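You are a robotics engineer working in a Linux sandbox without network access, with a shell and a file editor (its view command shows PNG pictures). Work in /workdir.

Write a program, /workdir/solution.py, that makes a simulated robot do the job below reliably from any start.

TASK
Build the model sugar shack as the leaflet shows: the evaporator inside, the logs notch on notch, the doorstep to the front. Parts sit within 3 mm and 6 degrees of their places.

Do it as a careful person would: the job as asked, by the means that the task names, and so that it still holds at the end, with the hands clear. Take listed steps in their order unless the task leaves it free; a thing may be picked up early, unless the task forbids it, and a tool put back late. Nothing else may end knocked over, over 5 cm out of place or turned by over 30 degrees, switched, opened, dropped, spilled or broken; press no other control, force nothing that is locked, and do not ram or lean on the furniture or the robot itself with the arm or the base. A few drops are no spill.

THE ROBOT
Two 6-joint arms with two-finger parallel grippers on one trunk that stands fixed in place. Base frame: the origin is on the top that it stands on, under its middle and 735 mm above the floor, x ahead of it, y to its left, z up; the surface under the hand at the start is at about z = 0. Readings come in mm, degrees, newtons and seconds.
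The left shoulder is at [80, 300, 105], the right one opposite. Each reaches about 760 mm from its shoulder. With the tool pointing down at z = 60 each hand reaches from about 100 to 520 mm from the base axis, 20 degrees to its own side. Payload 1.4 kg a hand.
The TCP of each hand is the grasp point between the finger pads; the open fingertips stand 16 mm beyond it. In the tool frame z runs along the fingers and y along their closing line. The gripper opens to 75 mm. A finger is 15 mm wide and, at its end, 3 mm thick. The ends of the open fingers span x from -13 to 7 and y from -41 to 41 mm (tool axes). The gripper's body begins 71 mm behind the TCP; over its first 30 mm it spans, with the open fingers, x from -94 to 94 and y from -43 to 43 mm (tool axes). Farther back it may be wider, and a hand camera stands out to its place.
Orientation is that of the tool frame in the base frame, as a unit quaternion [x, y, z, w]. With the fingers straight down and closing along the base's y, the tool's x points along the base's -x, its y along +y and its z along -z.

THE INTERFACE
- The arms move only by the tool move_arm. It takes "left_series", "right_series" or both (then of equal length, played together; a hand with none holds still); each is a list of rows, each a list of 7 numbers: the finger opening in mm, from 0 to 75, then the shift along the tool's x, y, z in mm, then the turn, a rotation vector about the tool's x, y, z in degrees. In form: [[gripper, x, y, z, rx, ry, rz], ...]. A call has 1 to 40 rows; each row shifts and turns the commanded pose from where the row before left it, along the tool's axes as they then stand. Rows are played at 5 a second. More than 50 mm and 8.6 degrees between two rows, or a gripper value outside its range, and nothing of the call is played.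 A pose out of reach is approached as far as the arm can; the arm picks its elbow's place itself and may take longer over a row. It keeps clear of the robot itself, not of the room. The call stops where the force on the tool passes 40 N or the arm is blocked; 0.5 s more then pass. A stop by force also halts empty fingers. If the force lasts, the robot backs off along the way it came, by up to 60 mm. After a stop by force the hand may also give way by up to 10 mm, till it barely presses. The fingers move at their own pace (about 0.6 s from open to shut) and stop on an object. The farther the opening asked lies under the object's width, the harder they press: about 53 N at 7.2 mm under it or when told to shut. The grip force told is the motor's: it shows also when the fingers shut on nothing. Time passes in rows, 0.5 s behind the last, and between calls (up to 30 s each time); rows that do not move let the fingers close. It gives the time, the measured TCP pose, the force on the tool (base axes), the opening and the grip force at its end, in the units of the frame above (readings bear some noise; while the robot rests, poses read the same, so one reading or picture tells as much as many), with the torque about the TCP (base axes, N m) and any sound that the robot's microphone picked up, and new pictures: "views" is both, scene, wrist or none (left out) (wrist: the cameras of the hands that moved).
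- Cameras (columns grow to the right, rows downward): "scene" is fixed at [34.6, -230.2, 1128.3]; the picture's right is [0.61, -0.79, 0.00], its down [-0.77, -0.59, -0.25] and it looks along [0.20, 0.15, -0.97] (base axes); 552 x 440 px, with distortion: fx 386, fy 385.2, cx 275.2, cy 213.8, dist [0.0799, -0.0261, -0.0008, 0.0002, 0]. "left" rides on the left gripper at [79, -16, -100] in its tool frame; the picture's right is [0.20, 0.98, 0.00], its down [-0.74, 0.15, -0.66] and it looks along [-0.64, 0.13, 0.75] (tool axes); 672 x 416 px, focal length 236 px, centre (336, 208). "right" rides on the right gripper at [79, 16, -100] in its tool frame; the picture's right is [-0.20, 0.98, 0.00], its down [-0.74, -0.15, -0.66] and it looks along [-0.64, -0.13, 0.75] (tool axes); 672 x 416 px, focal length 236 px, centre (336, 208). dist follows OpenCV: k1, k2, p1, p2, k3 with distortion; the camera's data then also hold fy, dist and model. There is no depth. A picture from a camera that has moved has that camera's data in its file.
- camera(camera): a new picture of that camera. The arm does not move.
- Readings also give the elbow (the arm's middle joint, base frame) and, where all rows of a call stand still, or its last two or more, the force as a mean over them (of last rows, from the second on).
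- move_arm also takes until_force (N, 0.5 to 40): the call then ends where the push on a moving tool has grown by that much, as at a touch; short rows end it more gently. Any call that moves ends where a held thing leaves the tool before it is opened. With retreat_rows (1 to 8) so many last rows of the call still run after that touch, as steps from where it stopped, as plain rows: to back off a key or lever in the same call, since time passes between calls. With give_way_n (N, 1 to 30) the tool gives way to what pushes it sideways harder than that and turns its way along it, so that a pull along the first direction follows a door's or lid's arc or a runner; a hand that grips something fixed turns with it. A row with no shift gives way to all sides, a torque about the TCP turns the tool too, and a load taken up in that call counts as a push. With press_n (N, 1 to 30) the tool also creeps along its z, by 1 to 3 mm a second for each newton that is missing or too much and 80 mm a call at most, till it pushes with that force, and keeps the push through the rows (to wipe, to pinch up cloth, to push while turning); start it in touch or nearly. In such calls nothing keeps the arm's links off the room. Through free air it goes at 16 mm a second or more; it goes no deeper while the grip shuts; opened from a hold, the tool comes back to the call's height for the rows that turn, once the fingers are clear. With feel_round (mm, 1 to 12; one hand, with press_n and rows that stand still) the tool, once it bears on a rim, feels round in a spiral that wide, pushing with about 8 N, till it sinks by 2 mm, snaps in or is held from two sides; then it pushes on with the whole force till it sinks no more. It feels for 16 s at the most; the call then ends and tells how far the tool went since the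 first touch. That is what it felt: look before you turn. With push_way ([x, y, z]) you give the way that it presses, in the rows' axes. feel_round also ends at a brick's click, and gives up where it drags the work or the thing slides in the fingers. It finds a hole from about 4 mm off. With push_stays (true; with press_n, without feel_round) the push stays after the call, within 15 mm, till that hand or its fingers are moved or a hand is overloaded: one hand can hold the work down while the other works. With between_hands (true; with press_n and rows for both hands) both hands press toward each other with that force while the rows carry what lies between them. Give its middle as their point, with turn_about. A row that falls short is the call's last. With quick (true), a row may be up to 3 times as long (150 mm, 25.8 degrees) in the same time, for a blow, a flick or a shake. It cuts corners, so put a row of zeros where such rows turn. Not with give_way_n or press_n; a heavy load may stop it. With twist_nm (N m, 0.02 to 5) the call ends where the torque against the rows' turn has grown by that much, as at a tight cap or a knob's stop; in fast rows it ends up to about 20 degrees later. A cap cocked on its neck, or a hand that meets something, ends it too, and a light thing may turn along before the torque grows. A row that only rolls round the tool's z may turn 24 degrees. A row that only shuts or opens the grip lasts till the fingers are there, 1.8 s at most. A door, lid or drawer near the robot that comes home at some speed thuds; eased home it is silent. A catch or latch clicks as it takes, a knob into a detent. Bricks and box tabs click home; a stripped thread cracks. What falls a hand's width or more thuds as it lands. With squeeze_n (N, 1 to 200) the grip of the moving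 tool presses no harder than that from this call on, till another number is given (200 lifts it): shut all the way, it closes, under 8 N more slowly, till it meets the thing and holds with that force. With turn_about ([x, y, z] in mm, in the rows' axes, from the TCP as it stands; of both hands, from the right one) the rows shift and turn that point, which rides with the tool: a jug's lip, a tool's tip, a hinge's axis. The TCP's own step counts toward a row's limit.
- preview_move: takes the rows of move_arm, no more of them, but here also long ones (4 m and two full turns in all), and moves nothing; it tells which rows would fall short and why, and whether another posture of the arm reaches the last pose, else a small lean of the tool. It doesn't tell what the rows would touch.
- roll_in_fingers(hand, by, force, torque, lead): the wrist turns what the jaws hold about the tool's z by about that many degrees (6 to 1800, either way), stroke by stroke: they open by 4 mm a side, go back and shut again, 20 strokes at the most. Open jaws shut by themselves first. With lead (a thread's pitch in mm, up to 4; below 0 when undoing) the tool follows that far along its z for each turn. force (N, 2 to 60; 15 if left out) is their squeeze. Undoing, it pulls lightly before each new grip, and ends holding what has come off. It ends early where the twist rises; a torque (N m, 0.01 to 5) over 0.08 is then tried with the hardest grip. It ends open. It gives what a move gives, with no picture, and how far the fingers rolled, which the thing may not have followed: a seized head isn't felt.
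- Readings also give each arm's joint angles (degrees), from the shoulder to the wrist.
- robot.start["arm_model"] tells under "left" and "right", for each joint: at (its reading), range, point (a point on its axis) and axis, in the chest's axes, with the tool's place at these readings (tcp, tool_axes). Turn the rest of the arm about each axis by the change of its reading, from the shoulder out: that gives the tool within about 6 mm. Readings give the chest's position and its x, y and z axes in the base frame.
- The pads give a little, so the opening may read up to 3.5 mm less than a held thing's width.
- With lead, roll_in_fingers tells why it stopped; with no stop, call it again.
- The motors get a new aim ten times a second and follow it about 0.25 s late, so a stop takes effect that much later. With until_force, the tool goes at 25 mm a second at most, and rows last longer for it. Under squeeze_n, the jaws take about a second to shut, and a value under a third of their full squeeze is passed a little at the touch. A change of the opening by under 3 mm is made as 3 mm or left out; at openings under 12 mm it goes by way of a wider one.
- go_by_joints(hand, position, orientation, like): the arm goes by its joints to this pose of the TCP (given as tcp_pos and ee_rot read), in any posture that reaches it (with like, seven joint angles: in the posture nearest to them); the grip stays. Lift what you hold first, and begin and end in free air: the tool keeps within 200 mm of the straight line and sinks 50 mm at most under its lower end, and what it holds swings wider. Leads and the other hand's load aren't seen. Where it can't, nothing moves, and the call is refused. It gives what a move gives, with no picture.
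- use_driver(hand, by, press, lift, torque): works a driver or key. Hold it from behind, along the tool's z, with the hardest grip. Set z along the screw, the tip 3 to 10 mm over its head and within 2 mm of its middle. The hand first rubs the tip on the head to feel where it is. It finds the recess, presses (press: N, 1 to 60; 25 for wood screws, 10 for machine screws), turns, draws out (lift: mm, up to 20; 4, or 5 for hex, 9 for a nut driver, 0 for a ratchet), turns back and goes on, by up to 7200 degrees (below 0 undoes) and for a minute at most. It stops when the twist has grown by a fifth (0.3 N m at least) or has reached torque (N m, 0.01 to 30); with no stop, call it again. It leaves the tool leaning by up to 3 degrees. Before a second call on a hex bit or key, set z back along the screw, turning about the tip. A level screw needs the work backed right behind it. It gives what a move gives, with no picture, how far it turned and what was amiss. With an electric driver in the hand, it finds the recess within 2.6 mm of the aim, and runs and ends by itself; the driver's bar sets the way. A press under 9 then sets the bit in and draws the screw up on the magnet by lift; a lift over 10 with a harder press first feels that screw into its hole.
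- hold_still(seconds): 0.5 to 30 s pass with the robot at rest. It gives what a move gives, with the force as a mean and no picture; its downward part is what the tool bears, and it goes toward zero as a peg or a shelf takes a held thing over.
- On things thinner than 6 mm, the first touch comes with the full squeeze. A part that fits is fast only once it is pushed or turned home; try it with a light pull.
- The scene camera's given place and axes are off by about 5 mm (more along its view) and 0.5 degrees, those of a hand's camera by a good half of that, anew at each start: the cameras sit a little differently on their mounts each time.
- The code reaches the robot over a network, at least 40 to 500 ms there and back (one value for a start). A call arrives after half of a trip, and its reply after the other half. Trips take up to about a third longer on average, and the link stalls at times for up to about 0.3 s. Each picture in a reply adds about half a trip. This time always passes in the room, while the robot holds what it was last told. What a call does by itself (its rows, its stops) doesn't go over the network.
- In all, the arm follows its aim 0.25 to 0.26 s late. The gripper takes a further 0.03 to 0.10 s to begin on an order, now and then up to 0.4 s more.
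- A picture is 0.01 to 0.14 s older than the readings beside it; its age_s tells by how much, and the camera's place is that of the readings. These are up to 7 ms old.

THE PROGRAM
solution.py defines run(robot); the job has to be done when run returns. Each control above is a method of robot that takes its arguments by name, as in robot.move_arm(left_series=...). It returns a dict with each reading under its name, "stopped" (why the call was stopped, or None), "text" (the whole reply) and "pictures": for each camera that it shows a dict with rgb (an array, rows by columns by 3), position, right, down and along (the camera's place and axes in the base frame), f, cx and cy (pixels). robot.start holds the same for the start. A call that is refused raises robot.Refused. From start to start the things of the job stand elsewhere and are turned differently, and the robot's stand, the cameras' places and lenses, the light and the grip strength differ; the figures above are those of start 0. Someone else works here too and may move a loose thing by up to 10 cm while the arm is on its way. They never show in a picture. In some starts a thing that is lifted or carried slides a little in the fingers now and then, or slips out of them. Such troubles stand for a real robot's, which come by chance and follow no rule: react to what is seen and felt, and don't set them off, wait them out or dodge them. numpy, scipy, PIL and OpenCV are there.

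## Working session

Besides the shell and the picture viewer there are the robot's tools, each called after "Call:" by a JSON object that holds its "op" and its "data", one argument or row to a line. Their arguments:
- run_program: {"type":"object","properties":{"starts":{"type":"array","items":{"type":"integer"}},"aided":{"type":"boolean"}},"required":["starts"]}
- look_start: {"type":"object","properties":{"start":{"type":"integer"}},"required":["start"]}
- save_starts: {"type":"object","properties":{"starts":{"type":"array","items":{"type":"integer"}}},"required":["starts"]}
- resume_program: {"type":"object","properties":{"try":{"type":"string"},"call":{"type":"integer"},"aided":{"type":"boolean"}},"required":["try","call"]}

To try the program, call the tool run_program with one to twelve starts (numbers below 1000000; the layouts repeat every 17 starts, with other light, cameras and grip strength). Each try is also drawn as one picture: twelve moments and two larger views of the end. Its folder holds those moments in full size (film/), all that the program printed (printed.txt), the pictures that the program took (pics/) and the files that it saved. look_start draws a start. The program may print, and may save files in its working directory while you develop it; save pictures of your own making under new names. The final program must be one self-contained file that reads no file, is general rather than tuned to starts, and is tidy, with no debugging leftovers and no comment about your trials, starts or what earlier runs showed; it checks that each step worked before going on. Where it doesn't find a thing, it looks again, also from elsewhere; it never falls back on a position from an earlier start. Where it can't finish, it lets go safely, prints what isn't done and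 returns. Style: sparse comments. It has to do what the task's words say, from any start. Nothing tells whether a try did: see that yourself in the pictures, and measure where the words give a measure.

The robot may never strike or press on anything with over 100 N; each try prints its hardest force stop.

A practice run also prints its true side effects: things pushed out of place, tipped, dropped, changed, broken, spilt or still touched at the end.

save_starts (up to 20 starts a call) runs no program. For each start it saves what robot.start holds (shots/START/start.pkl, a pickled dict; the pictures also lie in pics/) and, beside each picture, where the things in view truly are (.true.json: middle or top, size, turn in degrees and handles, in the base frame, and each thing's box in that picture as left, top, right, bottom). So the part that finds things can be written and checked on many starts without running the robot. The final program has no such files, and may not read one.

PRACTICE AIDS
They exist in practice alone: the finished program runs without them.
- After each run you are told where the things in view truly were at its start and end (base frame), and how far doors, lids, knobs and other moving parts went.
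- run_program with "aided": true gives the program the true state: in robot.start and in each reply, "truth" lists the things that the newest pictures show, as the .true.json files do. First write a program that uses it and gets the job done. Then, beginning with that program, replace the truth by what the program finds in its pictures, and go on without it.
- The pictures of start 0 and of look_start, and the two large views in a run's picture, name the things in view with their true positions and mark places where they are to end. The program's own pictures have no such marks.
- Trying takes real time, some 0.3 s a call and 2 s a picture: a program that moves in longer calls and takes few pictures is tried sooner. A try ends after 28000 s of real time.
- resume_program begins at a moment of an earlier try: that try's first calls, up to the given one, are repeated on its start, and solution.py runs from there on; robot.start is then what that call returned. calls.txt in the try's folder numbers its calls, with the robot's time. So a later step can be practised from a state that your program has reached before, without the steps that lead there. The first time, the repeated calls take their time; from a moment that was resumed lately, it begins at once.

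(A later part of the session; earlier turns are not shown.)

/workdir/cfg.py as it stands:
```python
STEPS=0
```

```bash
cd /workdir && cat src/e_arm.py src/f_plan.py
```

```text
# ---------------------------------------------------------------- the arms

class Zone(Shape):
    """Room that the robot itself wants round its own parts. Some of it is dared when nothing else is left."""
    dared = 0

    def distance(self, points):
        return super().distance(points) + Zone.dared


FINGER_OUTLINE = [(15.1, -5.2, -.1, 2.9), (-11.3, -30.1, 1.1, 7.6), (-50, -61.9, 3, 23.7)]  # z, far x, inner, outer y
LINKS = [Shape([(lathe((38, -25), (38, length + 25), sides=8), 'white')]) for length in (264, 252, 90)]
STAND = Shape([(points, 'dark') for y in (-300, 300) for points in
               (box((22, 98), (y - 102, y + 102), (0, 5)), lathe((40, 0), (48, 70), (48, 150), sides=8) + (60, y, 0))]
              + [(lathe((56, 0), (56, 38), (38, 75)) - 10 * X, 'dark'),
                 (np.vstack([ring(22, 60, 8) - 10 * X, ring(60, 650, 8) - 130 * X]), 'dark')])
LINK_ZONES = [Zone([(lathe((72, -50), (72, length + 60), sides=8), 'any')]) for length in (264, 252, 90)]
STAND_ZONE = Zone([(box((22, 98), (y - 102, y + 102), (0, 65)), 'any') for y in (-300, 300)]
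                  + [(lathe((64, 0), (64, 42), (48, 87)) - 10 * X, 'any'),
                     (np.vstack([ring(36, 60, 8) - 10 * X, ring(70, 650, 8) - 130 * X]), 'any')])
SHOULDER_ZONE, UPPER_ARM_ZONE = (Zone([(points, 'any')]) for points in
                                 (box((-40, 50), 45, (65, 140)), box(35, 45, (-35, 290))))
JOINT_FRICTION, FRICTION_PER_LOAD = np.array([.14, .4, .44, .34, .32, .29]), np.array([0, .03, 0, 0, 0, 0])
JOINT_DROOP = np.array([0, -.06, -.07, 0, 0, 0])
JOINT_SAG = np.array([0, .04, .04, .55, 1.1, 0])
JOINT_TOLERANCE = np.array([.04, .06, .07, .09, .11, .18])
WANDER = spread(.7, .2)


class Trouble(Exception):
    """Something did not go as planned."""


class Misfit(Trouble):
    """A part does not go into its place as it is held."""


def taper(sections):
    return [np.vstack(pair) for pair in zip(sections, sections[1:])]


def finger_shape(side):
    return Shape([(points, 'dark') for points in taper([box((far, 7), (0, side * thick), (z, z))[::2]
                                                        for z, far, thick in FINGER])])


def finger_skin(finger):
    fine = finger.skin(3, 300)
    return np.vstack([fine[fine[:, 2] > -10], finger.skin(8, 90)])


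def palm_shape(side):
    stalk = np.vstack([box((-20, -8), 9, (-126, -104)), box((66, 78), (-side * 8, -side * 24), (-124, -104))])
    body = np.vstack([box((-94, -44), 43, (-101, -71)), lathe((33, -84), (33, -185), sides=8) - 44 * X])
    return Shape([(points, 'dark') for points in
                  (box((-92, 3), 48, (-84, -66)), body, box((66, 101), (0, -side * 32), (-125, -90)), stalk)])


def finger_outline(opening):
    """The fingers as their own camera sees them, and the parts of the hand behind them."""
    fingers, roots = [], [box((-60, 12), 52, (-100, -63))]
    for s in (-1, 1):
        fingers += taper([box((far, 6.4), (s * (opening / 2 + inner), s * (opening / 2 + outer)), (z, z))[::2]
                          for z, far, inner, outer in FINGER_OUTLINE])
        roots.append(box((-62, 8), (s * (opening / 2 - 1), s * (opening / 2 + 28)), (-70, -44)))
    fingers, roots = (Shape([(points, 'dark') for points in solids]) for solids in (fingers, roots))
    fingers.sharp[:] = False
    return fingers, roots


def read_pose(reply, side):
    return pose(reply[side + '_tcp_pos'], Rotation.from_quat(reply[side + '_ee_rot']).as_matrix())


class Chain:
    """An arm's nominal kinematics, for arrays of joint angles. In its plane, a place is height + 1j * radius."""

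    def __init__(self, model, chest):
        self.used = np.array([low < high for low, high in model['range']])
        at, limits, point, axis = (np.array(model[k], float)[self.used] for k in ('at', 'range', 'point', 'axis'))
        self.mirror = -np.sign(axis[0, 2])
        at, self.limits, point = self.mirrored(at), np.sort(self.mirrored(limits.T).T), point + chest
        wrist = point[5] + axis[5] * (axis[5] @ (point[4] - point[5]))
        self.foot = point[0] * (1, 1, 0)
        self.tool = np.array(model['tool_axes']) @ (np.add(model['tcp'], chest) - wrist)
        flat = (np.vstack([point[1:4], wrist]) - self.foot) @ spin(2, -at[0]) @ (1j, 0, 1)
        self.shoulder = flat[0]
        self.links = np.diff(flat) * np.exp(-1j * np.radians(np.cumsum(at[1:4])))

    def mirrored(self, q):
        """Joint readings as angles of the chain, and the other way round."""
        return q * (self.mirror, 1, 1, 1, self.mirror, self.mirror) + (0, 0, 0, 0, 90 - 90 * self.mirror, 0)

    def flat(self, q):
        links = self.links * np.exp(1j * np.radians(np.cumsum(q[..., 1:4], -1)))
        return self.shoulder + np.cumsum(np.concatenate([0 * links[..., :1], links], -1), -1)

    def bones(self, q):
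        """Places of the shoulder, the elbow and the two wrist joints."""
        flat = self.flat(q)[..., None]
        return self.foot + spin(2, -q[..., :1])[..., 0] * flat.imag + Z * flat.real

    def forward(self, q):
        T = np.tile(SAME, q.shape[:-1] + (1, 1))
        T[..., :3, :3] = (spin(2, -q[..., 0]) @ spin(1, q[..., 1:4].sum(-1)) @ spin(0, 90 - q[..., 4])
                          @ spin(2, -q[..., 5]))
        T[..., :3, 3] = self.bones(q)[..., 3, :] + T[..., :3, :3] @ self.tool
        return T

    def inverse(self, T):
        wrist = T[..., :3, 3] - T[..., :3, :3] @ self.tool - self.foot
        swing = -np.arctan2(wrist[..., 1], wrist[..., 0])
        R = spin(2, np.degrees(swing)) @ T[..., :3, :3]
        pitch = np.arctan2(R[..., 0, 2], R[..., 2, 2]) % (2 * np.pi)
        upper, fore, hand = self.links
        span = wrist[..., 2] + 1j * np.hypot(wrist[..., 0], wrist[..., 1]) - self.shoulder - hand * np.exp(1j * pitch)
        bend = (abs(span) ** 2 - abs(upper) ** 2 - abs(fore) ** 2) / (2 * abs(upper * fore))
        elbow = np.arccos(np.clip(bend, -1, 1)) - np.angle(fore / upper)
        shoulder = np.angle(span / (upper + fore * np.exp(1j * elbow)))
        return np.degrees(np.stack([swing, shoulder, elbow, pitch - shoulder - elbow,
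                                    np.arccos(np.clip(-R[..., 1, 2], -1, 1)),
                                    np.arctan2(-R[..., 1, 0], R[..., 1, 1])], -1))

    def torques(self, q):
        """Roughly what the arm's weight puts on each joint, in N m."""
        radius = self.flat(q).imag / 1000
        pitch, lean = np.radians(q[..., 1:4].sum(-1)), np.radians(90 - q[..., 4])
        hand = .46 * np.sin(pitch) * np.cos(lean)
        arm = [(radius[..., j:] - radius[..., j:j + 1]) @ (4.4, 11.8, 7.4, 14.7)[j:] + hand for j in range(3)]
        return np.stack([0 * hand, *arm, -.46 * np.cos(pitch) * np.sin(lean), 0 * hand], -1)

    def own_room(self, q, points):
        """How far each posture's points are from the shoulder and the upper arm."""
        swung = (points - self.foot) @ spin(2, -q[:, 0])
        upper = (swung - (self.shoulder.imag, 0, self.shoulder.real)) @ spin(1, q[:, 1] + np.angle(self.links[0], True))
        room = np.minimum(SHOULDER_ZONE.distance(swung.reshape(-1, 3)), UPPER_ARM_ZONE.distance(upper.reshape(-1, 3)))
        return room.reshape(len(q), -1).min(1)

    def leeway(self, q):
        """Degrees to the nearest joint limit or awkward posture."""
        limits = np.minimum(q - self.limits[:, 0], self.limits[:, 1] - q).min(-1)
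        radius = self.flat(q)[..., 3].imag
        return np.minimum.reduce([limits, q[..., 2] - 18, 70 - abs(q[..., 4] - 90), (radius - 70) / 4])


class Arm:
    """An arm with its hand and camera. Its joints have offsets, sag and play, which are learnt from pictures."""

    def __init__(self, robot, side, belief):
        self.robot, self.side, self.sign = robot, side, 1 if side == 'left' else -1
        self.chain = Chain(robot.start['arm_model'][side], np.array(robot.start['chest position']))
        self.opening, self.held, self.held_width, self.pictures, self.shunned = 75., None, 0, 0, []
        self.parking = np.array([-70. * self.sign, -12, 62, 62, 90, 0])
        self.take(robot.start)
        self.aim, self.looked_at, self.push = self.q, self.q, np.zeros(6)
        self.foot = Frame(belief, None, SAME, spread((5, 5, 3), .6, pose(self.chain.foot)))
        self.flaws = np.r_[np.zeros(6), JOINT_SAG]
        belief.add(self, np.diag(np.r_[1, 1, 1, 1.8, 1.8, 2.5, 0, .05, .05, .2, .4, 0] ** 2))
        self.tool = Frame(belief, self, SAME, WANDER)
        mount = inv(read_pose(robot.start, side)) @ camera_pose(robot.start['pictures'][side])
        self.camera = Frame(belief, self.tool, mount, spread((1.8, 1.8, 3), .4))
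        self.palm, self.fingers = palm_shape(self.sign), [finger_shape(s) for s in (-1, 1)]
        skins = [finger_skin(finger) for finger in self.fingers] + [self.palm.skin(9, 420)]
        self.skin, self.skin_side = np.vstack(skins), np.repeat([-1, 1, 0], [len(skin) for skin in skins])
        self.padding = np.clip(-self.skin[:, 2] / 20, 0, 3)

    def take(self, reply):
        """Joint angles from their readings, refined by the finer reading of the TCP."""
        q = self.chain.mirrored(np.array(reply[self.side + '_joint angles'])[self.chain.used])
        place = self.chain.forward(q)[:3, 3]
        J = (self.chain.forward(q + np.eye(6) / 100)[:, :3, 3] - place) * 100
        self.q = q + J @ np.linalg.solve(J.T @ J + 7 * np.eye(3), reply[self.side + '_tcp_pos'] - place)
        self.reply, self.width = reply, reply[self.side + '_opening']

    def correct(self, error):
        self.flaws = self.flaws + error

    def bent(self, q):
        return q + self.flaws[:6] + self.flaws[6:] * self.chain.torques(q)

    def placed(self):
        return self.foot.local @ self.chain.forward(self.bent(self.q))

    def jacobian(self):
        q = self.bent(self.q)
        T = self.chain.forward(q)
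        turns = np.array([pose_twist(inv(T) @ moved) for moved in self.chain.forward(q + np.eye(6) / 100)]).T * 100
        J = adjoint(inv(T)) @ self.foot.jacobian()
        J[:, self.slot] += np.c_[turns, turns * self.chain.torques(self.q)]
        return J

    def forward(self, q):
        return self.foot.local @ self.chain.forward(self.bent(q)) @ self.tool.local

    def inverse(self, T):
        q = goal = self.chain.inverse(inv(self.foot.local) @ T @ inv(self.tool.local))
        for _ in range(2):
            q = q + goal - self.bent(q)
        return q

    def wander(self):
        """What the model leaves unexplained is renewed as the joints move."""
        keep = .97 * np.exp(-np.linalg.norm(self.q - self.looked_at) / 45)
        self.tool.local = blend(SAME, self.tool.local, keep)
        self.tool.loosen(WANDER * (1 - keep ** 2), keep)
        self.looked_at = self.q

    def link_bodies(self, shapes, q=None):
        bones = carry(self.foot.local, self.chain.bones(self.bent(self.q if q is None else q)))
        return [(shape, pose(a) @ aligned(Z, b - a)) for shape, a, b in zip(shapes, bones, bones[1:])]

    def hand_bodies(self):
        T = self.tool.placed()
        fingers = [(finger, T @ pose(s * self.width / 2 * Y)) for s, finger in zip((-1, 1), self.fingers)]
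        return [(self.palm, T)] + fingers

    def hand_points(self, opening):
        return self.skin + self.skin_side[:, None] * opening / 2 * Y

    def clearance(self, q, obstacles, opening, load=np.zeros((0, 3)), most=25):
        """The room that the arm, the hand and points carried by it have in each posture."""
        bones = carry(self.foot.local, self.chain.bones(self.bent(q)))
        links = np.array([np.interp(np.linspace(.5, 3, 18), range(4), k) for k in np.eye(4)]).T @ bones
        hand = carry(self.forward(q), np.vstack([self.hand_points(opening), load]))
        radii = np.r_[self.padding, np.zeros(len(load)), np.full(links.shape[1], 40)]
        return np.minimum(obstacles.clearance(np.concatenate([hand, links], 1), radii, most),
                          self.chain.own_room(q, hand[:, ::5]))

    def check(self, reply, aim):
        """Take in the reply to a move, and make sure that the arm and its load have arrived."""
        self.take(reply)
        self.aim = aim
        distance, angle = gap(self.chain.forward(aim), self.chain.forward(self.q))
        if reply['stopped'] or distance > 35 or angle > 8:
            self.aim = self.q
            self.relax()
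            raise Trouble(f"the {self.side} arm stopped: {reply['stopped'] or 'it fell short'}")
        if self.has_dropped():
            raise Trouble(f'the {self.held.kind.name} slipped out of the fingers')

    def parked(self):
        return abs(self.q - self.parking).max() < 4

    def has_dropped(self):
        return self.held and self.width < self.held_width - 5.5

    def play(self, aims, **options):
        T = self.chain.forward(np.array([self.aim] + aims))
        steps = [pose_twist(inv(A) @ B) for A, B in zip(T, T[1:])]
        rows = [[float(v) for v in (self.opening, *step[:3], *np.degrees(step[3:]))] for step in steps]
        return self.robot.move_arm(**{self.side + '_series': rows, 'views': 'none', **options})

    def send(self, aims, **options):
        """Command the joints through these angles, a row each."""
        for first in range(0, len(aims), 40):
            batch = aims[first:first + 40]
            self.check(self.play(batch, **options), batch[-1])

    def aim_at(self, aim):
        """Give the motors exactly these angles, close to where they stand."""
        T, like = self.chain.forward(aim), np.zeros(len(self.chain.used))
        like[self.chain.used] = self.chain.mirrored(aim)
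        try:
            return self.robot.go_by_joints(hand=self.side, position=T[:3, 3].tolist(), like=like.tolist(),
                                           orientation=Rotation.from_matrix(T[:3, :3]).as_quat().tolist())
        except self.robot.Refused:
            return self.play(list(np.linspace(self.aim, aim, 4)[1:]))

    def relax(self):
        aim = self.q + JOINT_DROOP
        self.take(self.aim_at(aim))
        self.aim = aim

    def travel(self, path):
        """Move through these joint angles, easing off at each so that no corner is cut."""
        aims = []
        for a, b in zip([self.aim] + list(path), path):
            T = self.chain.forward(np.linspace(a, b, 9))
            distance, angle = np.max([gap(A, B) for A, B in zip(T, T[1:])], 0) * 8
            shares = np.linspace(0, 1, 4 + int(max(distance / 28, angle / 5.3, abs(b - a).max() / 6.5)))[1:, None]
            aims += list(a + (b - a) * shares ** 2 * (3 - 2 * shares))
        self.send(aims)
        self.push[:] = 0
        self.nudge(path[-1])

    def nudge(self, goal):
        """One closed-loop step of the joints toward the goal, against their friction."""
        error, before = goal - self.q, self.q
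        way = np.sign(error) * (abs(error) > JOINT_TOLERANCE)
        friction = JOINT_FRICTION + FRICTION_PER_LOAD * abs(self.chain.torques(goal)) + .2 * np.minimum(abs(error), 1.3)
        self.push *= self.push * way > 0
        aim = np.clip(goal + way * friction + self.push + JOINT_DROOP, *(self.chain.limits + (.2, -.2)).T)
        self.check(self.aim_at(aim), aim)
        stuck = (self.q - before) * way < .3 * abs(error)
        self.push = np.clip(self.push + .12 * way, -.5, .5) * stuck

    def miss(self, T, thing=None):
        """How far the fingertips, or the corners of the held thing, are from where tool pose T would put them."""
        points = carry(thing.local, thing.kind.shape.corners) if thing else box(7, self.width / 2, (0, TIP))
        off = carry(self.tool.placed(), points) - carry(T, points)
        return np.linalg.norm(off * ((1, 1, .4) if thing else 1), axis=1).max()

    def above(self, T):
        """How much higher any corner of the held thing is than tool pose T would put it."""
        corners = carry(self.held.local, self.held.kind.shape.corners)
        return (carry(self.tool.placed(), corners) - carry(T, corners))[:, 2].max()

    def settle(self, T, tolerance, tries, thing=None):
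        for _ in range(tries):
            if self.miss(T, thing) > tolerance:
                self.nudge(self.inverse(T))

    def follow(self, tool, start, end):
        """Move along the poses tool(height), in steps that are the shorter the lower it is."""
        count = int(np.ceil(abs(np.log((end + 12) / (start + 12))) / .3))
        for height in np.geomspace(start + 12, end + 12, count + 1)[1:] - 12:
            self.nudge(self.inverse(tool(height)))

    def rise(self, by):
        start = self.tool.placed()
        if self.chain.leeway(self.inverse(shifted(start, by * Z))) > 1:
            self.follow(lambda height: shifted(start, height * Z), 0, by)

    def grip(self, opening):
        self.opening = float(np.clip(opening, 0, 75))
        self.send([self.aim] * 2)

    def picture(self):
        self.send([self.aim], views='wrist')
        self.wander()
        self.pictures += 1
        return self.reply['pictures'][self.side]
# ---------------------------------------------------------------- planning moves

def postures_along(path):
    lines = []
    for a, b in zip(path, path[1:]):
        lines.append(np.linspace(a, b, 2 + int(np.linalg.norm((b - a) * (9, 9, 7, 5, 4, 2)) / 16)))
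    return np.vstack(lines)


def find_path(arm, goal, obstacles, rng):
    """Joint angles to pass on the way to the goal, as low and direct as keeps a margin; None if there is no way."""
    start = arm.q
    load = carry(arm.held.local, arm.held.kind.skin) if arm.held else np.zeros((0, 3))
    opening = arm.width if arm.held else max(arm.width, arm.opening)
    ends = np.array([start, goal])
    end_rooms, end_poses = arm.clearance(ends, obstacles, opening, load), arm.forward(ends)

    def free(path, margin):
        q = postures_along(path)
        if arm.chain.leeway(q).min() < min(1, arm.chain.leeway(start) - .1):
            return False
        away = np.linalg.norm((arm.forward(q)[:, None] - end_poses) * (60, 60, 60, 1), axis=(2, 3))
        need = np.minimum((end_rooms - 1.5 + margin ** 2 / 1500 * away).min(1), margin)
        return all((arm.clearance(q[k::4], obstacles, opening, load, margin + 1) >= need[k::4]).all()
                   for k in range(min(4, len(q))))

    def raised(q, degrees):
        return q + degrees * np.array([0, -1, -.15, 0, 0, 0])

    def lifted(q, by):
        up = arm.inverse(shifted(arm.forward(q), by))
        return up if arm.chain.leeway(up) > 2 else raised(q, by[2] / 7)

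    def exits(q):
        near = np.array([lifted(q, by) for by in rng.uniform((-60, -60, 0), (60, 60, 70), (60, 3))])
        near = near[np.argsort(-arm.clearance(near, obstacles, opening, load, 30))]
        return [posture for posture in near[:25] if free([q, posture], 6)][:6] or [q]

    def direct():
        yield []
        for low, high in ((25, 0), (40, 4), (50, 10), (60, 18), (60, 30)):
            a, b = lifted(start, low * Z), lifted(goal, low * Z)
            yield from ([a, b], [a, raised((a + b) / 2, high + 4), b], [a, raised(a, high + 4), raised(b, high + 4), b])

    def roundabout():
        for a, b in 2 * list(itertools.product(exits(start), exits(goal))):
            middle = raised((a + b) / 2, rng.uniform(0, 40)) + rng.normal(0, 1, 6) * (15, 10, 20, 20, 15, 15)
            yield [a, middle, b]

    for margin, options in ((25, direct), (20, direct), (15, direct), (15, roundabout), (10, direct), (10, roundabout),
                            (6, direct), (6, roundabout), (4, roundabout)):
        for via in options():
            if free([start] + via + [goal], margin):
                return via + [goal]
    return None


def viewpoints(arm, spots, rng, height):
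    """Random postures with the hand above this height, and how well the camera sees each spot from them."""
    q = rng.uniform((-115, -50, 45, 20, 35, -112), (115, 40, 135, 82, 145, 112), (30000, 6))
    T = arm.forward(q)
    camera = T @ arm.camera.local
    lowest = carry(T, arm.hand_points(75)[::25])[..., 2].min(1)
    good = (arm.chain.leeway(q) > 5) & (lowest > height) & (lowest < height + 130) & (camera[:, 2, 2] < -.6)
    q, camera = q[good][:1500], camera[good][:1500]
    rays = spots - camera[:, None, :3, 3]
    x, y, z = np.moveaxis(rays @ camera[:, :3, :3], 2, 0)
    beside_hand = (y < -.12 * z) | (abs(x + .1 * arm.sign * z) > .55 * z + .6 * y)
    in_view = (abs(x) < 1.25 * z) & (abs(y) < .76 * z) & beside_hand
    distance = np.linalg.norm(rays, axis=2)
    return q, in_view * np.minimum((rays[..., 2] / distance) ** 2 * ((height + 150) / distance) ** 2, .7)


TAKING, LEAVING = np.array([20, 15, 11]), np.array([18, 11, 6])  # how much wider than a part the fingers may stand
SPARE = 1.5  # degrees that a plan keeps from the joints' limits, beyond what carrying it out needs
HEIGHTS = np.array([0, 5, 10, 16, 22, 29, 36, 44, 53, 63, 75, 90])


def way_out(tools):
    """The direction nearest to straight up in which open fingers slide off a part."""
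    up = Z - tools[..., :3, 1] * tools[..., 2:3, 1]
    return up / (np.linalg.norm(up, axis=-1, keepdims=True) + 1e-9)


def way_in(heights, away):
    """Offsets of a carried part from its place: straight up, then aside as well."""
    return np.multiply.outer(heights, Z) + np.multiply.outer(np.clip(np.subtract(heights, 14) * .7, 0, 10), away)


def reach_costs(arm, tools, spare=0):
    """How awkward each tool pose is for the arm and its camera (inf if it is out of reach, with degrees to spare)."""
    costs = np.full(len(tools), np.inf)
    down = np.flatnonzero(tools[:, 2, 2] < -.15)
    tools = tools[down]
    leeway = arm.chain.leeway(arm.inverse(np.array([tools, shifted(tools, 25 * way_out(tools))]))).min(0)
    cost = np.arccos(-tools[:, 2, 2].clip(-1, 1)) ** 2 + 3 * abs(tools[:, 2, 1]) + 1.5 * np.maximum(1 - leeway / 14, 0)
    cost += np.maximum(.55 + tools[:, 2, :3] @ arm.camera.local[:3, 2], 0) + 2 * (abs(tools[:, 2, 1]) > .72)
    for T in arm.shunned:
        cost += np.exp(-np.linalg.norm((tools - T) * (2, 2, 2, .05), axis=(1, 2)) ** 2)
    costs[down] = np.where(leeway > 2 + spare, cost, np.inf)
    return costs


def free_height(rooms, clear, leeway):
    """Index of the first height from which the arm can travel freely, and the least room up to there."""
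    ample = rooms * (clear & (np.minimum.accumulate(leeway) > 1.3) & (HEIGHTS > 20))
    first = np.argmax(ample > min(8.5, ample.max() - .5))
    return first, min(rooms[:first + 1].min(), ample[first] - 2.5)


def access(arm, kind, T, grasp, openings, obstacles, away=0 * Z, spare=0):
    """How a hand gets to and from a part at T, empty and laden, with the most room."""
    tool, best = T @ grasp, Fit(room=0, cost=np.inf)
    if arm.clearance(arm.inverse(tool[None]), obstacles, openings[-1], most=2)[0] <= 0:
        return best
    tools = np.tile(tool, (len(HEIGHTS), 1, 1))
    laden = shifted(tools, way_in(HEIGHTS, away))
    q = arm.inverse(laden)
    lifted_clear = obstacles.clearance(carry(laden @ inv(grasp), kind.skin), 0, 10) > 8.5
    lift, most = free_height(arm.clearance(q, obstacles, openings[-1] - 6, most=10), lifted_clear,
                             arm.chain.leeway(q) - spare)
    if most <= 0:
        return best

    def beside(poses, opening):
        points = carry(inv(T) @ poses, arm.hand_points(opening)).reshape(-1, 3)
        return (kind.shape.distance(points).reshape(len(poses), -1) - arm.padding).min(1)

    up, along = way_out(tool), np.cross(way_out(tool), tool[:3, 1])
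    for way in up, -tool[:3, 2], .8 * up + .6 * along, .8 * up - .6 * along:
        empty = shifted(tools, HEIGHTS[:, None] * way)
        q, off_part = arm.inverse(empty), beside(empty, 0) > 4
        for opening in np.minimum(openings, 75):
            gaps = beside(empty, opening)
            rise, room = free_height(np.minimum(arm.clearance(q, obstacles, opening, most=10), gaps), off_part,
                                     arm.chain.leeway(q) - spare)
            room = min(room, most)
            if room > best.room + .2:
                best = Fit(room=room, cost=2 * max(1 - room / 6, 0) ** 2 + 2 * max(1.5 - room, 0), opening=opening,
                           way=way, rise=HEIGHTS[rise], lift=HEIGHTS[lift])
            if room > min(gaps.min() - .1, 6):
                break
        if best.room > min(3, most - .2):
            break
    return best


class Site:
    """What each grip costs each arm at one end of a carry. The room round a grip is checked only when asked.

    The places are (pose, the thing that lies there or None), and obstacles(arm, thing) tells what else is near."""

    def __init__(self, arms, kind, places, taking, obstacles, away=0 * Z):
        self.arms, self.kind, self.places, self.taking = arms, kind, places, taking
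        self.obstacles, self.away, self.known = obstacles, away, {}
        self.grasps = kind.picks if taking else kind.grasps
        self.costs = np.array([np.concatenate([reach_costs(arm, T @ self.grasps, SPARE) + kind.costs / 2
                                               for arm in arms]) for T, _ in places])
        self.unchecked = np.ones(self.costs.shape, bool)
        self.least, self.open = self.costs.min(0), self.unchecked[0].copy()

    def option(self, k):
        a, g = divmod(k, len(self.grasps))
        return self.arms[a], g, self.costs[:, k].argmin()

    def check(self, k):
        arm, g, i = self.option(k)
        (T, thing), grip = self.places[i], self.kind.grips[g]
        openings = grip.span + TAKING if self.taking else grip.width + LEAVING
        key = arm, thing, openings[0], np.int32(np.rint(T @ self.grasps[g] * (50, 50, 50, 2))).tobytes()
            obstacles = self.obstacles(arm, thing)
            self.known[key] = access(arm, self.kind, T, self.grasps[g], openings, obstacles, self.away, SPARE).cost
        self.costs[i, k] += self.known[key]
        self.unchecked[i, k] = False
        i = self.costs[:, k].argmin()
        self.least[k], self.open[k] = self.costs[i, k], self.unchecked[i, k]


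def best_grip(start, end, limit, effort):
    """A cheap grip under the limit that serves at both sites, or None. It grows less choosy as it goes on."""
    known = len(start.known) + len(end.known)
    while True:
        spent, costs = len(start.known) + len(end.known) - known, start.least + end.least
        ranks = np.where(costs < limit, costs + (.05 + spent / 400) * (1. * start.open + end.open), np.inf)
        k = ranks.argmin()
        if ranks[k] == np.inf or spent > effort:
            return None
        if not start.open[k] and not end.open[k]:
            arm, g, i = start.option(k)
            return Fit(**{**vars(start.kind.grips[g]), 'cost': costs[k]}, arm=arm, thing=start.places[i][1], spot=None)
        max([site for site in (end, start) if site.open[k]], key=lambda site: len(site.known)).check(k)
```

```bash
cd /workdir && cp -r src src_028 && cat ghost.py && ls runs | tail -13
```

```text
"replay the pictures of a plain try through the program, with a mock arm between the pictures"
import os,sys;os.environ['OMP_NUM_THREADS']='1';os.environ['OPENBLAS_NUM_THREADS']='1'
sys.path.insert(0,'/workdir')
import mock,lib,pickle,numpy as np,cv2,glob,json
from multiprocessing import Pool
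class Done(BaseException): pass
class Mock(mock.Mock):
    def __init__(s,d):
        super().__init__(int(d.split('start')[-1]));s.k=0
        s.files=sorted(glob.glob(d+'/pics/*.png'),key=lambda f:int(os.path.basename(f).split('_')[0]))[3:]
        s.M={c:lib.inv(lib.read_pose(s.start,c))@lib.camera_pose(s.start['pictures'][c]) for c in s.cmd}
        for c in s.start['pictures']: s.start['pictures'][c]['rgb']=cv2.imread(d+'/pics/000_%s.png'%c)[:,:,::-1].copy()
    def peek(s):
        if s.k>=len(s.files): raise Done
        f=s.files[s.k];p=json.load(open(f[:-4]+'.json'));c=f.split('_')[-1][:-4]
        return f,p,c,s.ch[c].inverse(lib.camera_pose(p)@lib.inv(s.M[c]))
    def reply(s,cams=()):
        if not cams: return super().reply()
        f,p,c,q=s.peek();d=lib.gap(s.ch[c].forward(q),s.ch[c].forward(s.q[c]))
        s.g_['say']('  PIC',os.path.basename(f),'off %.0f mm %.0f deg'%d,'' if c in cams else 'OTHER ARM')
        if c not in cams or (d[0]>s.far or d[1]>s.far/2) and not s.forced: print('diverged at',f,d);raise Done
        s.k+=1;s.cmd[c]=s.ch[c].forward(q);s.q[c]=q;s.g_['B'].arms[c=='right'].aim=q;o=super().reply()
        p['rgb']=cv2.imread(f)[:,:,::-1].copy();o['pictures']={c:p};return o
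def f(d):
    d=os.path.abspath(d);R=Mock(d);R.far=float(os.environ.get('FAR',60));R.forced=0;g={};R.g_=g
    exec(compile(open(os.environ.get('SOL',d+'/solution.py')).read(),'sol','exec'),g);os.chdir(d)
    take=g['Builder'].take
    def t(s,gr,*a): R.block=gr.width-1;return take(s,gr,*a)
    g['Builder'].take=t
    def forced(s,kinds,test):
        R.forced=1
        while test(R.peek()[1]):
            _,p,c,q=R.peek();arm=s.arms[c=='right'];o=s.other(arm)
            for a,x in ((arm,q),(o,o.parking)): R.cmd[a.side]=a.chain.forward(x);R.q[a.side]=a.aim=x;a.take(R.reply())
            if not arm.held: arm.opening=R.g[c]=75.
            s.look(arm,set(kinds)&set(s.scene.missing()))
        R.forced=0
    def search(s,kinds,*a): forced(s,kinds,lambda p:p['position'][2]>275);s.scene.drop_surplus()
    g['Builder'].search=search
    def inspect(s,log):
        for _ in range(4):
            if log not in s.scene.things or log.doubted or not log.roll_unsure(): break
            n=[0]
            forced(s,(),lambda p:p['position'][2]>165 and (n.__setitem__(0,n[0]+1) or n[0]<2))
        log.disturbed=False
    g['Builder'].inspect=inspect
    init=g['Site'].__init__;first=[0]
    def site(s,arms,kind,places,taking,*a):
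        init(s,arms,kind,places,taking,*a)
        if taking and all(t is not None and np.allclose(T,t.placed()) for T,t in places):
            P=[]
            for j in range(2): R.k+=j;P.append(R.peek());R.k-=j
            _,p,c,q=P[1] if P[0][2]==P[1][2] and np.linalg.norm(np.subtract(P[0][1]['position'],P[1][1]['position']))<40 else P[0]
            arm=arms[c=='right'];W=arm.forward(q)
            for i,(T,t) in enumerate(places):
                U=T@s.grasps;d=np.linalg.norm((U-W)[:,:2,3],axis=1);a=np.degrees(np.linalg.norm((U-W)[:,:3,:3],axis=(1,2))/2**.5)
                bad=np.where((d>(7 if p is P[1][1] else 25))|(a>6),np.inf,0);s.costs[i]+=np.concatenate([bad if x is arm else bad+np.inf for x in arms])
            s.least=s.costs.min(0)
    g['Site'].__init__=site
    put=g['Builder'].put
    def p_(s,arm,step,frame):
        if frame is None: step.seat=step.kind.laid(arm.forward(R.peek()[3])@arm.held.local)
        return put(s,arm,step,frame)
    g['Builder'].put=p_
    look=g['Builder'].look
    def l_(s,arm,kinds=(),focus=()):
        v=look(s,arm,kinds,focus)
        if not arm.held and len(focus)==1 and focus[0].parent is None and R.peek()[1]['position'][2]>275: focus[0].seen_in=None
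        return v
    g['Builder'].look=l_
    exec(open('/workdir/spy.py').read().replace("exec(open('/workdir/cfg.py').read(),cfg)","0"),g)
    try: g['spy_run'](R)
    except Done: pass
    print(d,R.k,len(R.files),flush=True)
if __name__=='__main__':
    with Pool(2,maxtasksperchild=1) as p: p.map(f,[os.path.abspath(a) for a in sys.argv[1:]],1)
026_start50
027_start100
027_start101
027_start102
027_start103
027_start104
027_start105
027_start106
027_start107
027_start108
027_start109
027_start110
027_start111
```

```bash
cd /workdir && ls shots | tr '\n' ' '; cp runs/027_start109/trace.txt /tmp/trace109_old.txt; time SOL=/workdir/solution.py FAR=100 timeout 550 python3 ghost.py runs/027_start109 2>&1 | tail; grep -c "" runs/027_start109/trace.txt; grep -n "TROUBLE\|Traceback\|STEP" runs/027_start109/trace.txt | tail -30
```

```text
0 1 10 100 102 103 106 107 109 11 111 12 13 14 15 16 17 18 19 2 20 21 22 23 24 25 26 27 28 29 3 30 31 32 33 4 48 5 6 65 7 8 82 9 no hand can bring the barrel to its place
no hand can bring the barrel to its place
no hand can bring the barrel to its place
no hand can bring the barrel to its place
no hand can bring the barrel to its place
no hand can bring the barrel to its place
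no hand can bring the barrel to its place
no hand can bring the barrel to its place
diverged at /workdir/runs/027_start109/pics/970_right.png (np.float64(564.6917472167283), np.float64(176.05865212366854))
/workdir/runs/027_start109 141 163
1528
1334:STEP 16 roof t864 call 771
1411:STEP 17 cupola t925 call 821
1481:STEP 18 barrel t966 call 861
1491: TROUBLE the barrel is not where it was call 868
1497:STEP 18 barrel t987 call 869
1498: TROUBLE no hand can bring the barrel to its place call 869
1499:STEP 18 barrel t987 call 869
1500: TROUBLE no hand can bring the barrel to its place call 869
1501:STEP 18 barrel t987 call 869
1502: TROUBLE no hand can bring the barrel to its place call 869
1503:STEP 18 barrel t987 call 869
1504: TROUBLE no hand can bring the barrel to its place call 869
1505:STEP 18 barrel t987 call 869
1506: TROUBLE no hand can bring the barrel to its place call 869
1507:STEP 18 barrel t987 call 869
1508: TROUBLE no hand can bring the barrel to its place call 869
1509:STEP 18 barrel t987 call 869
1510: TROUBLE no hand can bring the barrel to its place call 869
1511:STEP 18 barrel t987 call 869
1512: TROUBLE no hand can bring the barrel to its place call 869
1513:STEP 18 barrel t987 call 869
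1514: TROUBLE no hand can bring the barrel to its place call 869
1515:STEP 18 barrel t987 call 869
1516: TROUBLE no hand can bring the barrel to its place call 869
1517:STEP 18 barrel t987 call 869
1518: TROUBLE no hand can bring the barrel to its place call 869
1519:STEP 18 barrel t987 call 869
1520: TROUBLE no hand can bring the barrel to its place call 869
1521:STEP 18 barrel t987 call 869
1522: TROUBLE no hand can bring the barrel to its place call 869
real	6m37.341s
user	6m28.403s
sys	0m1.489s
```

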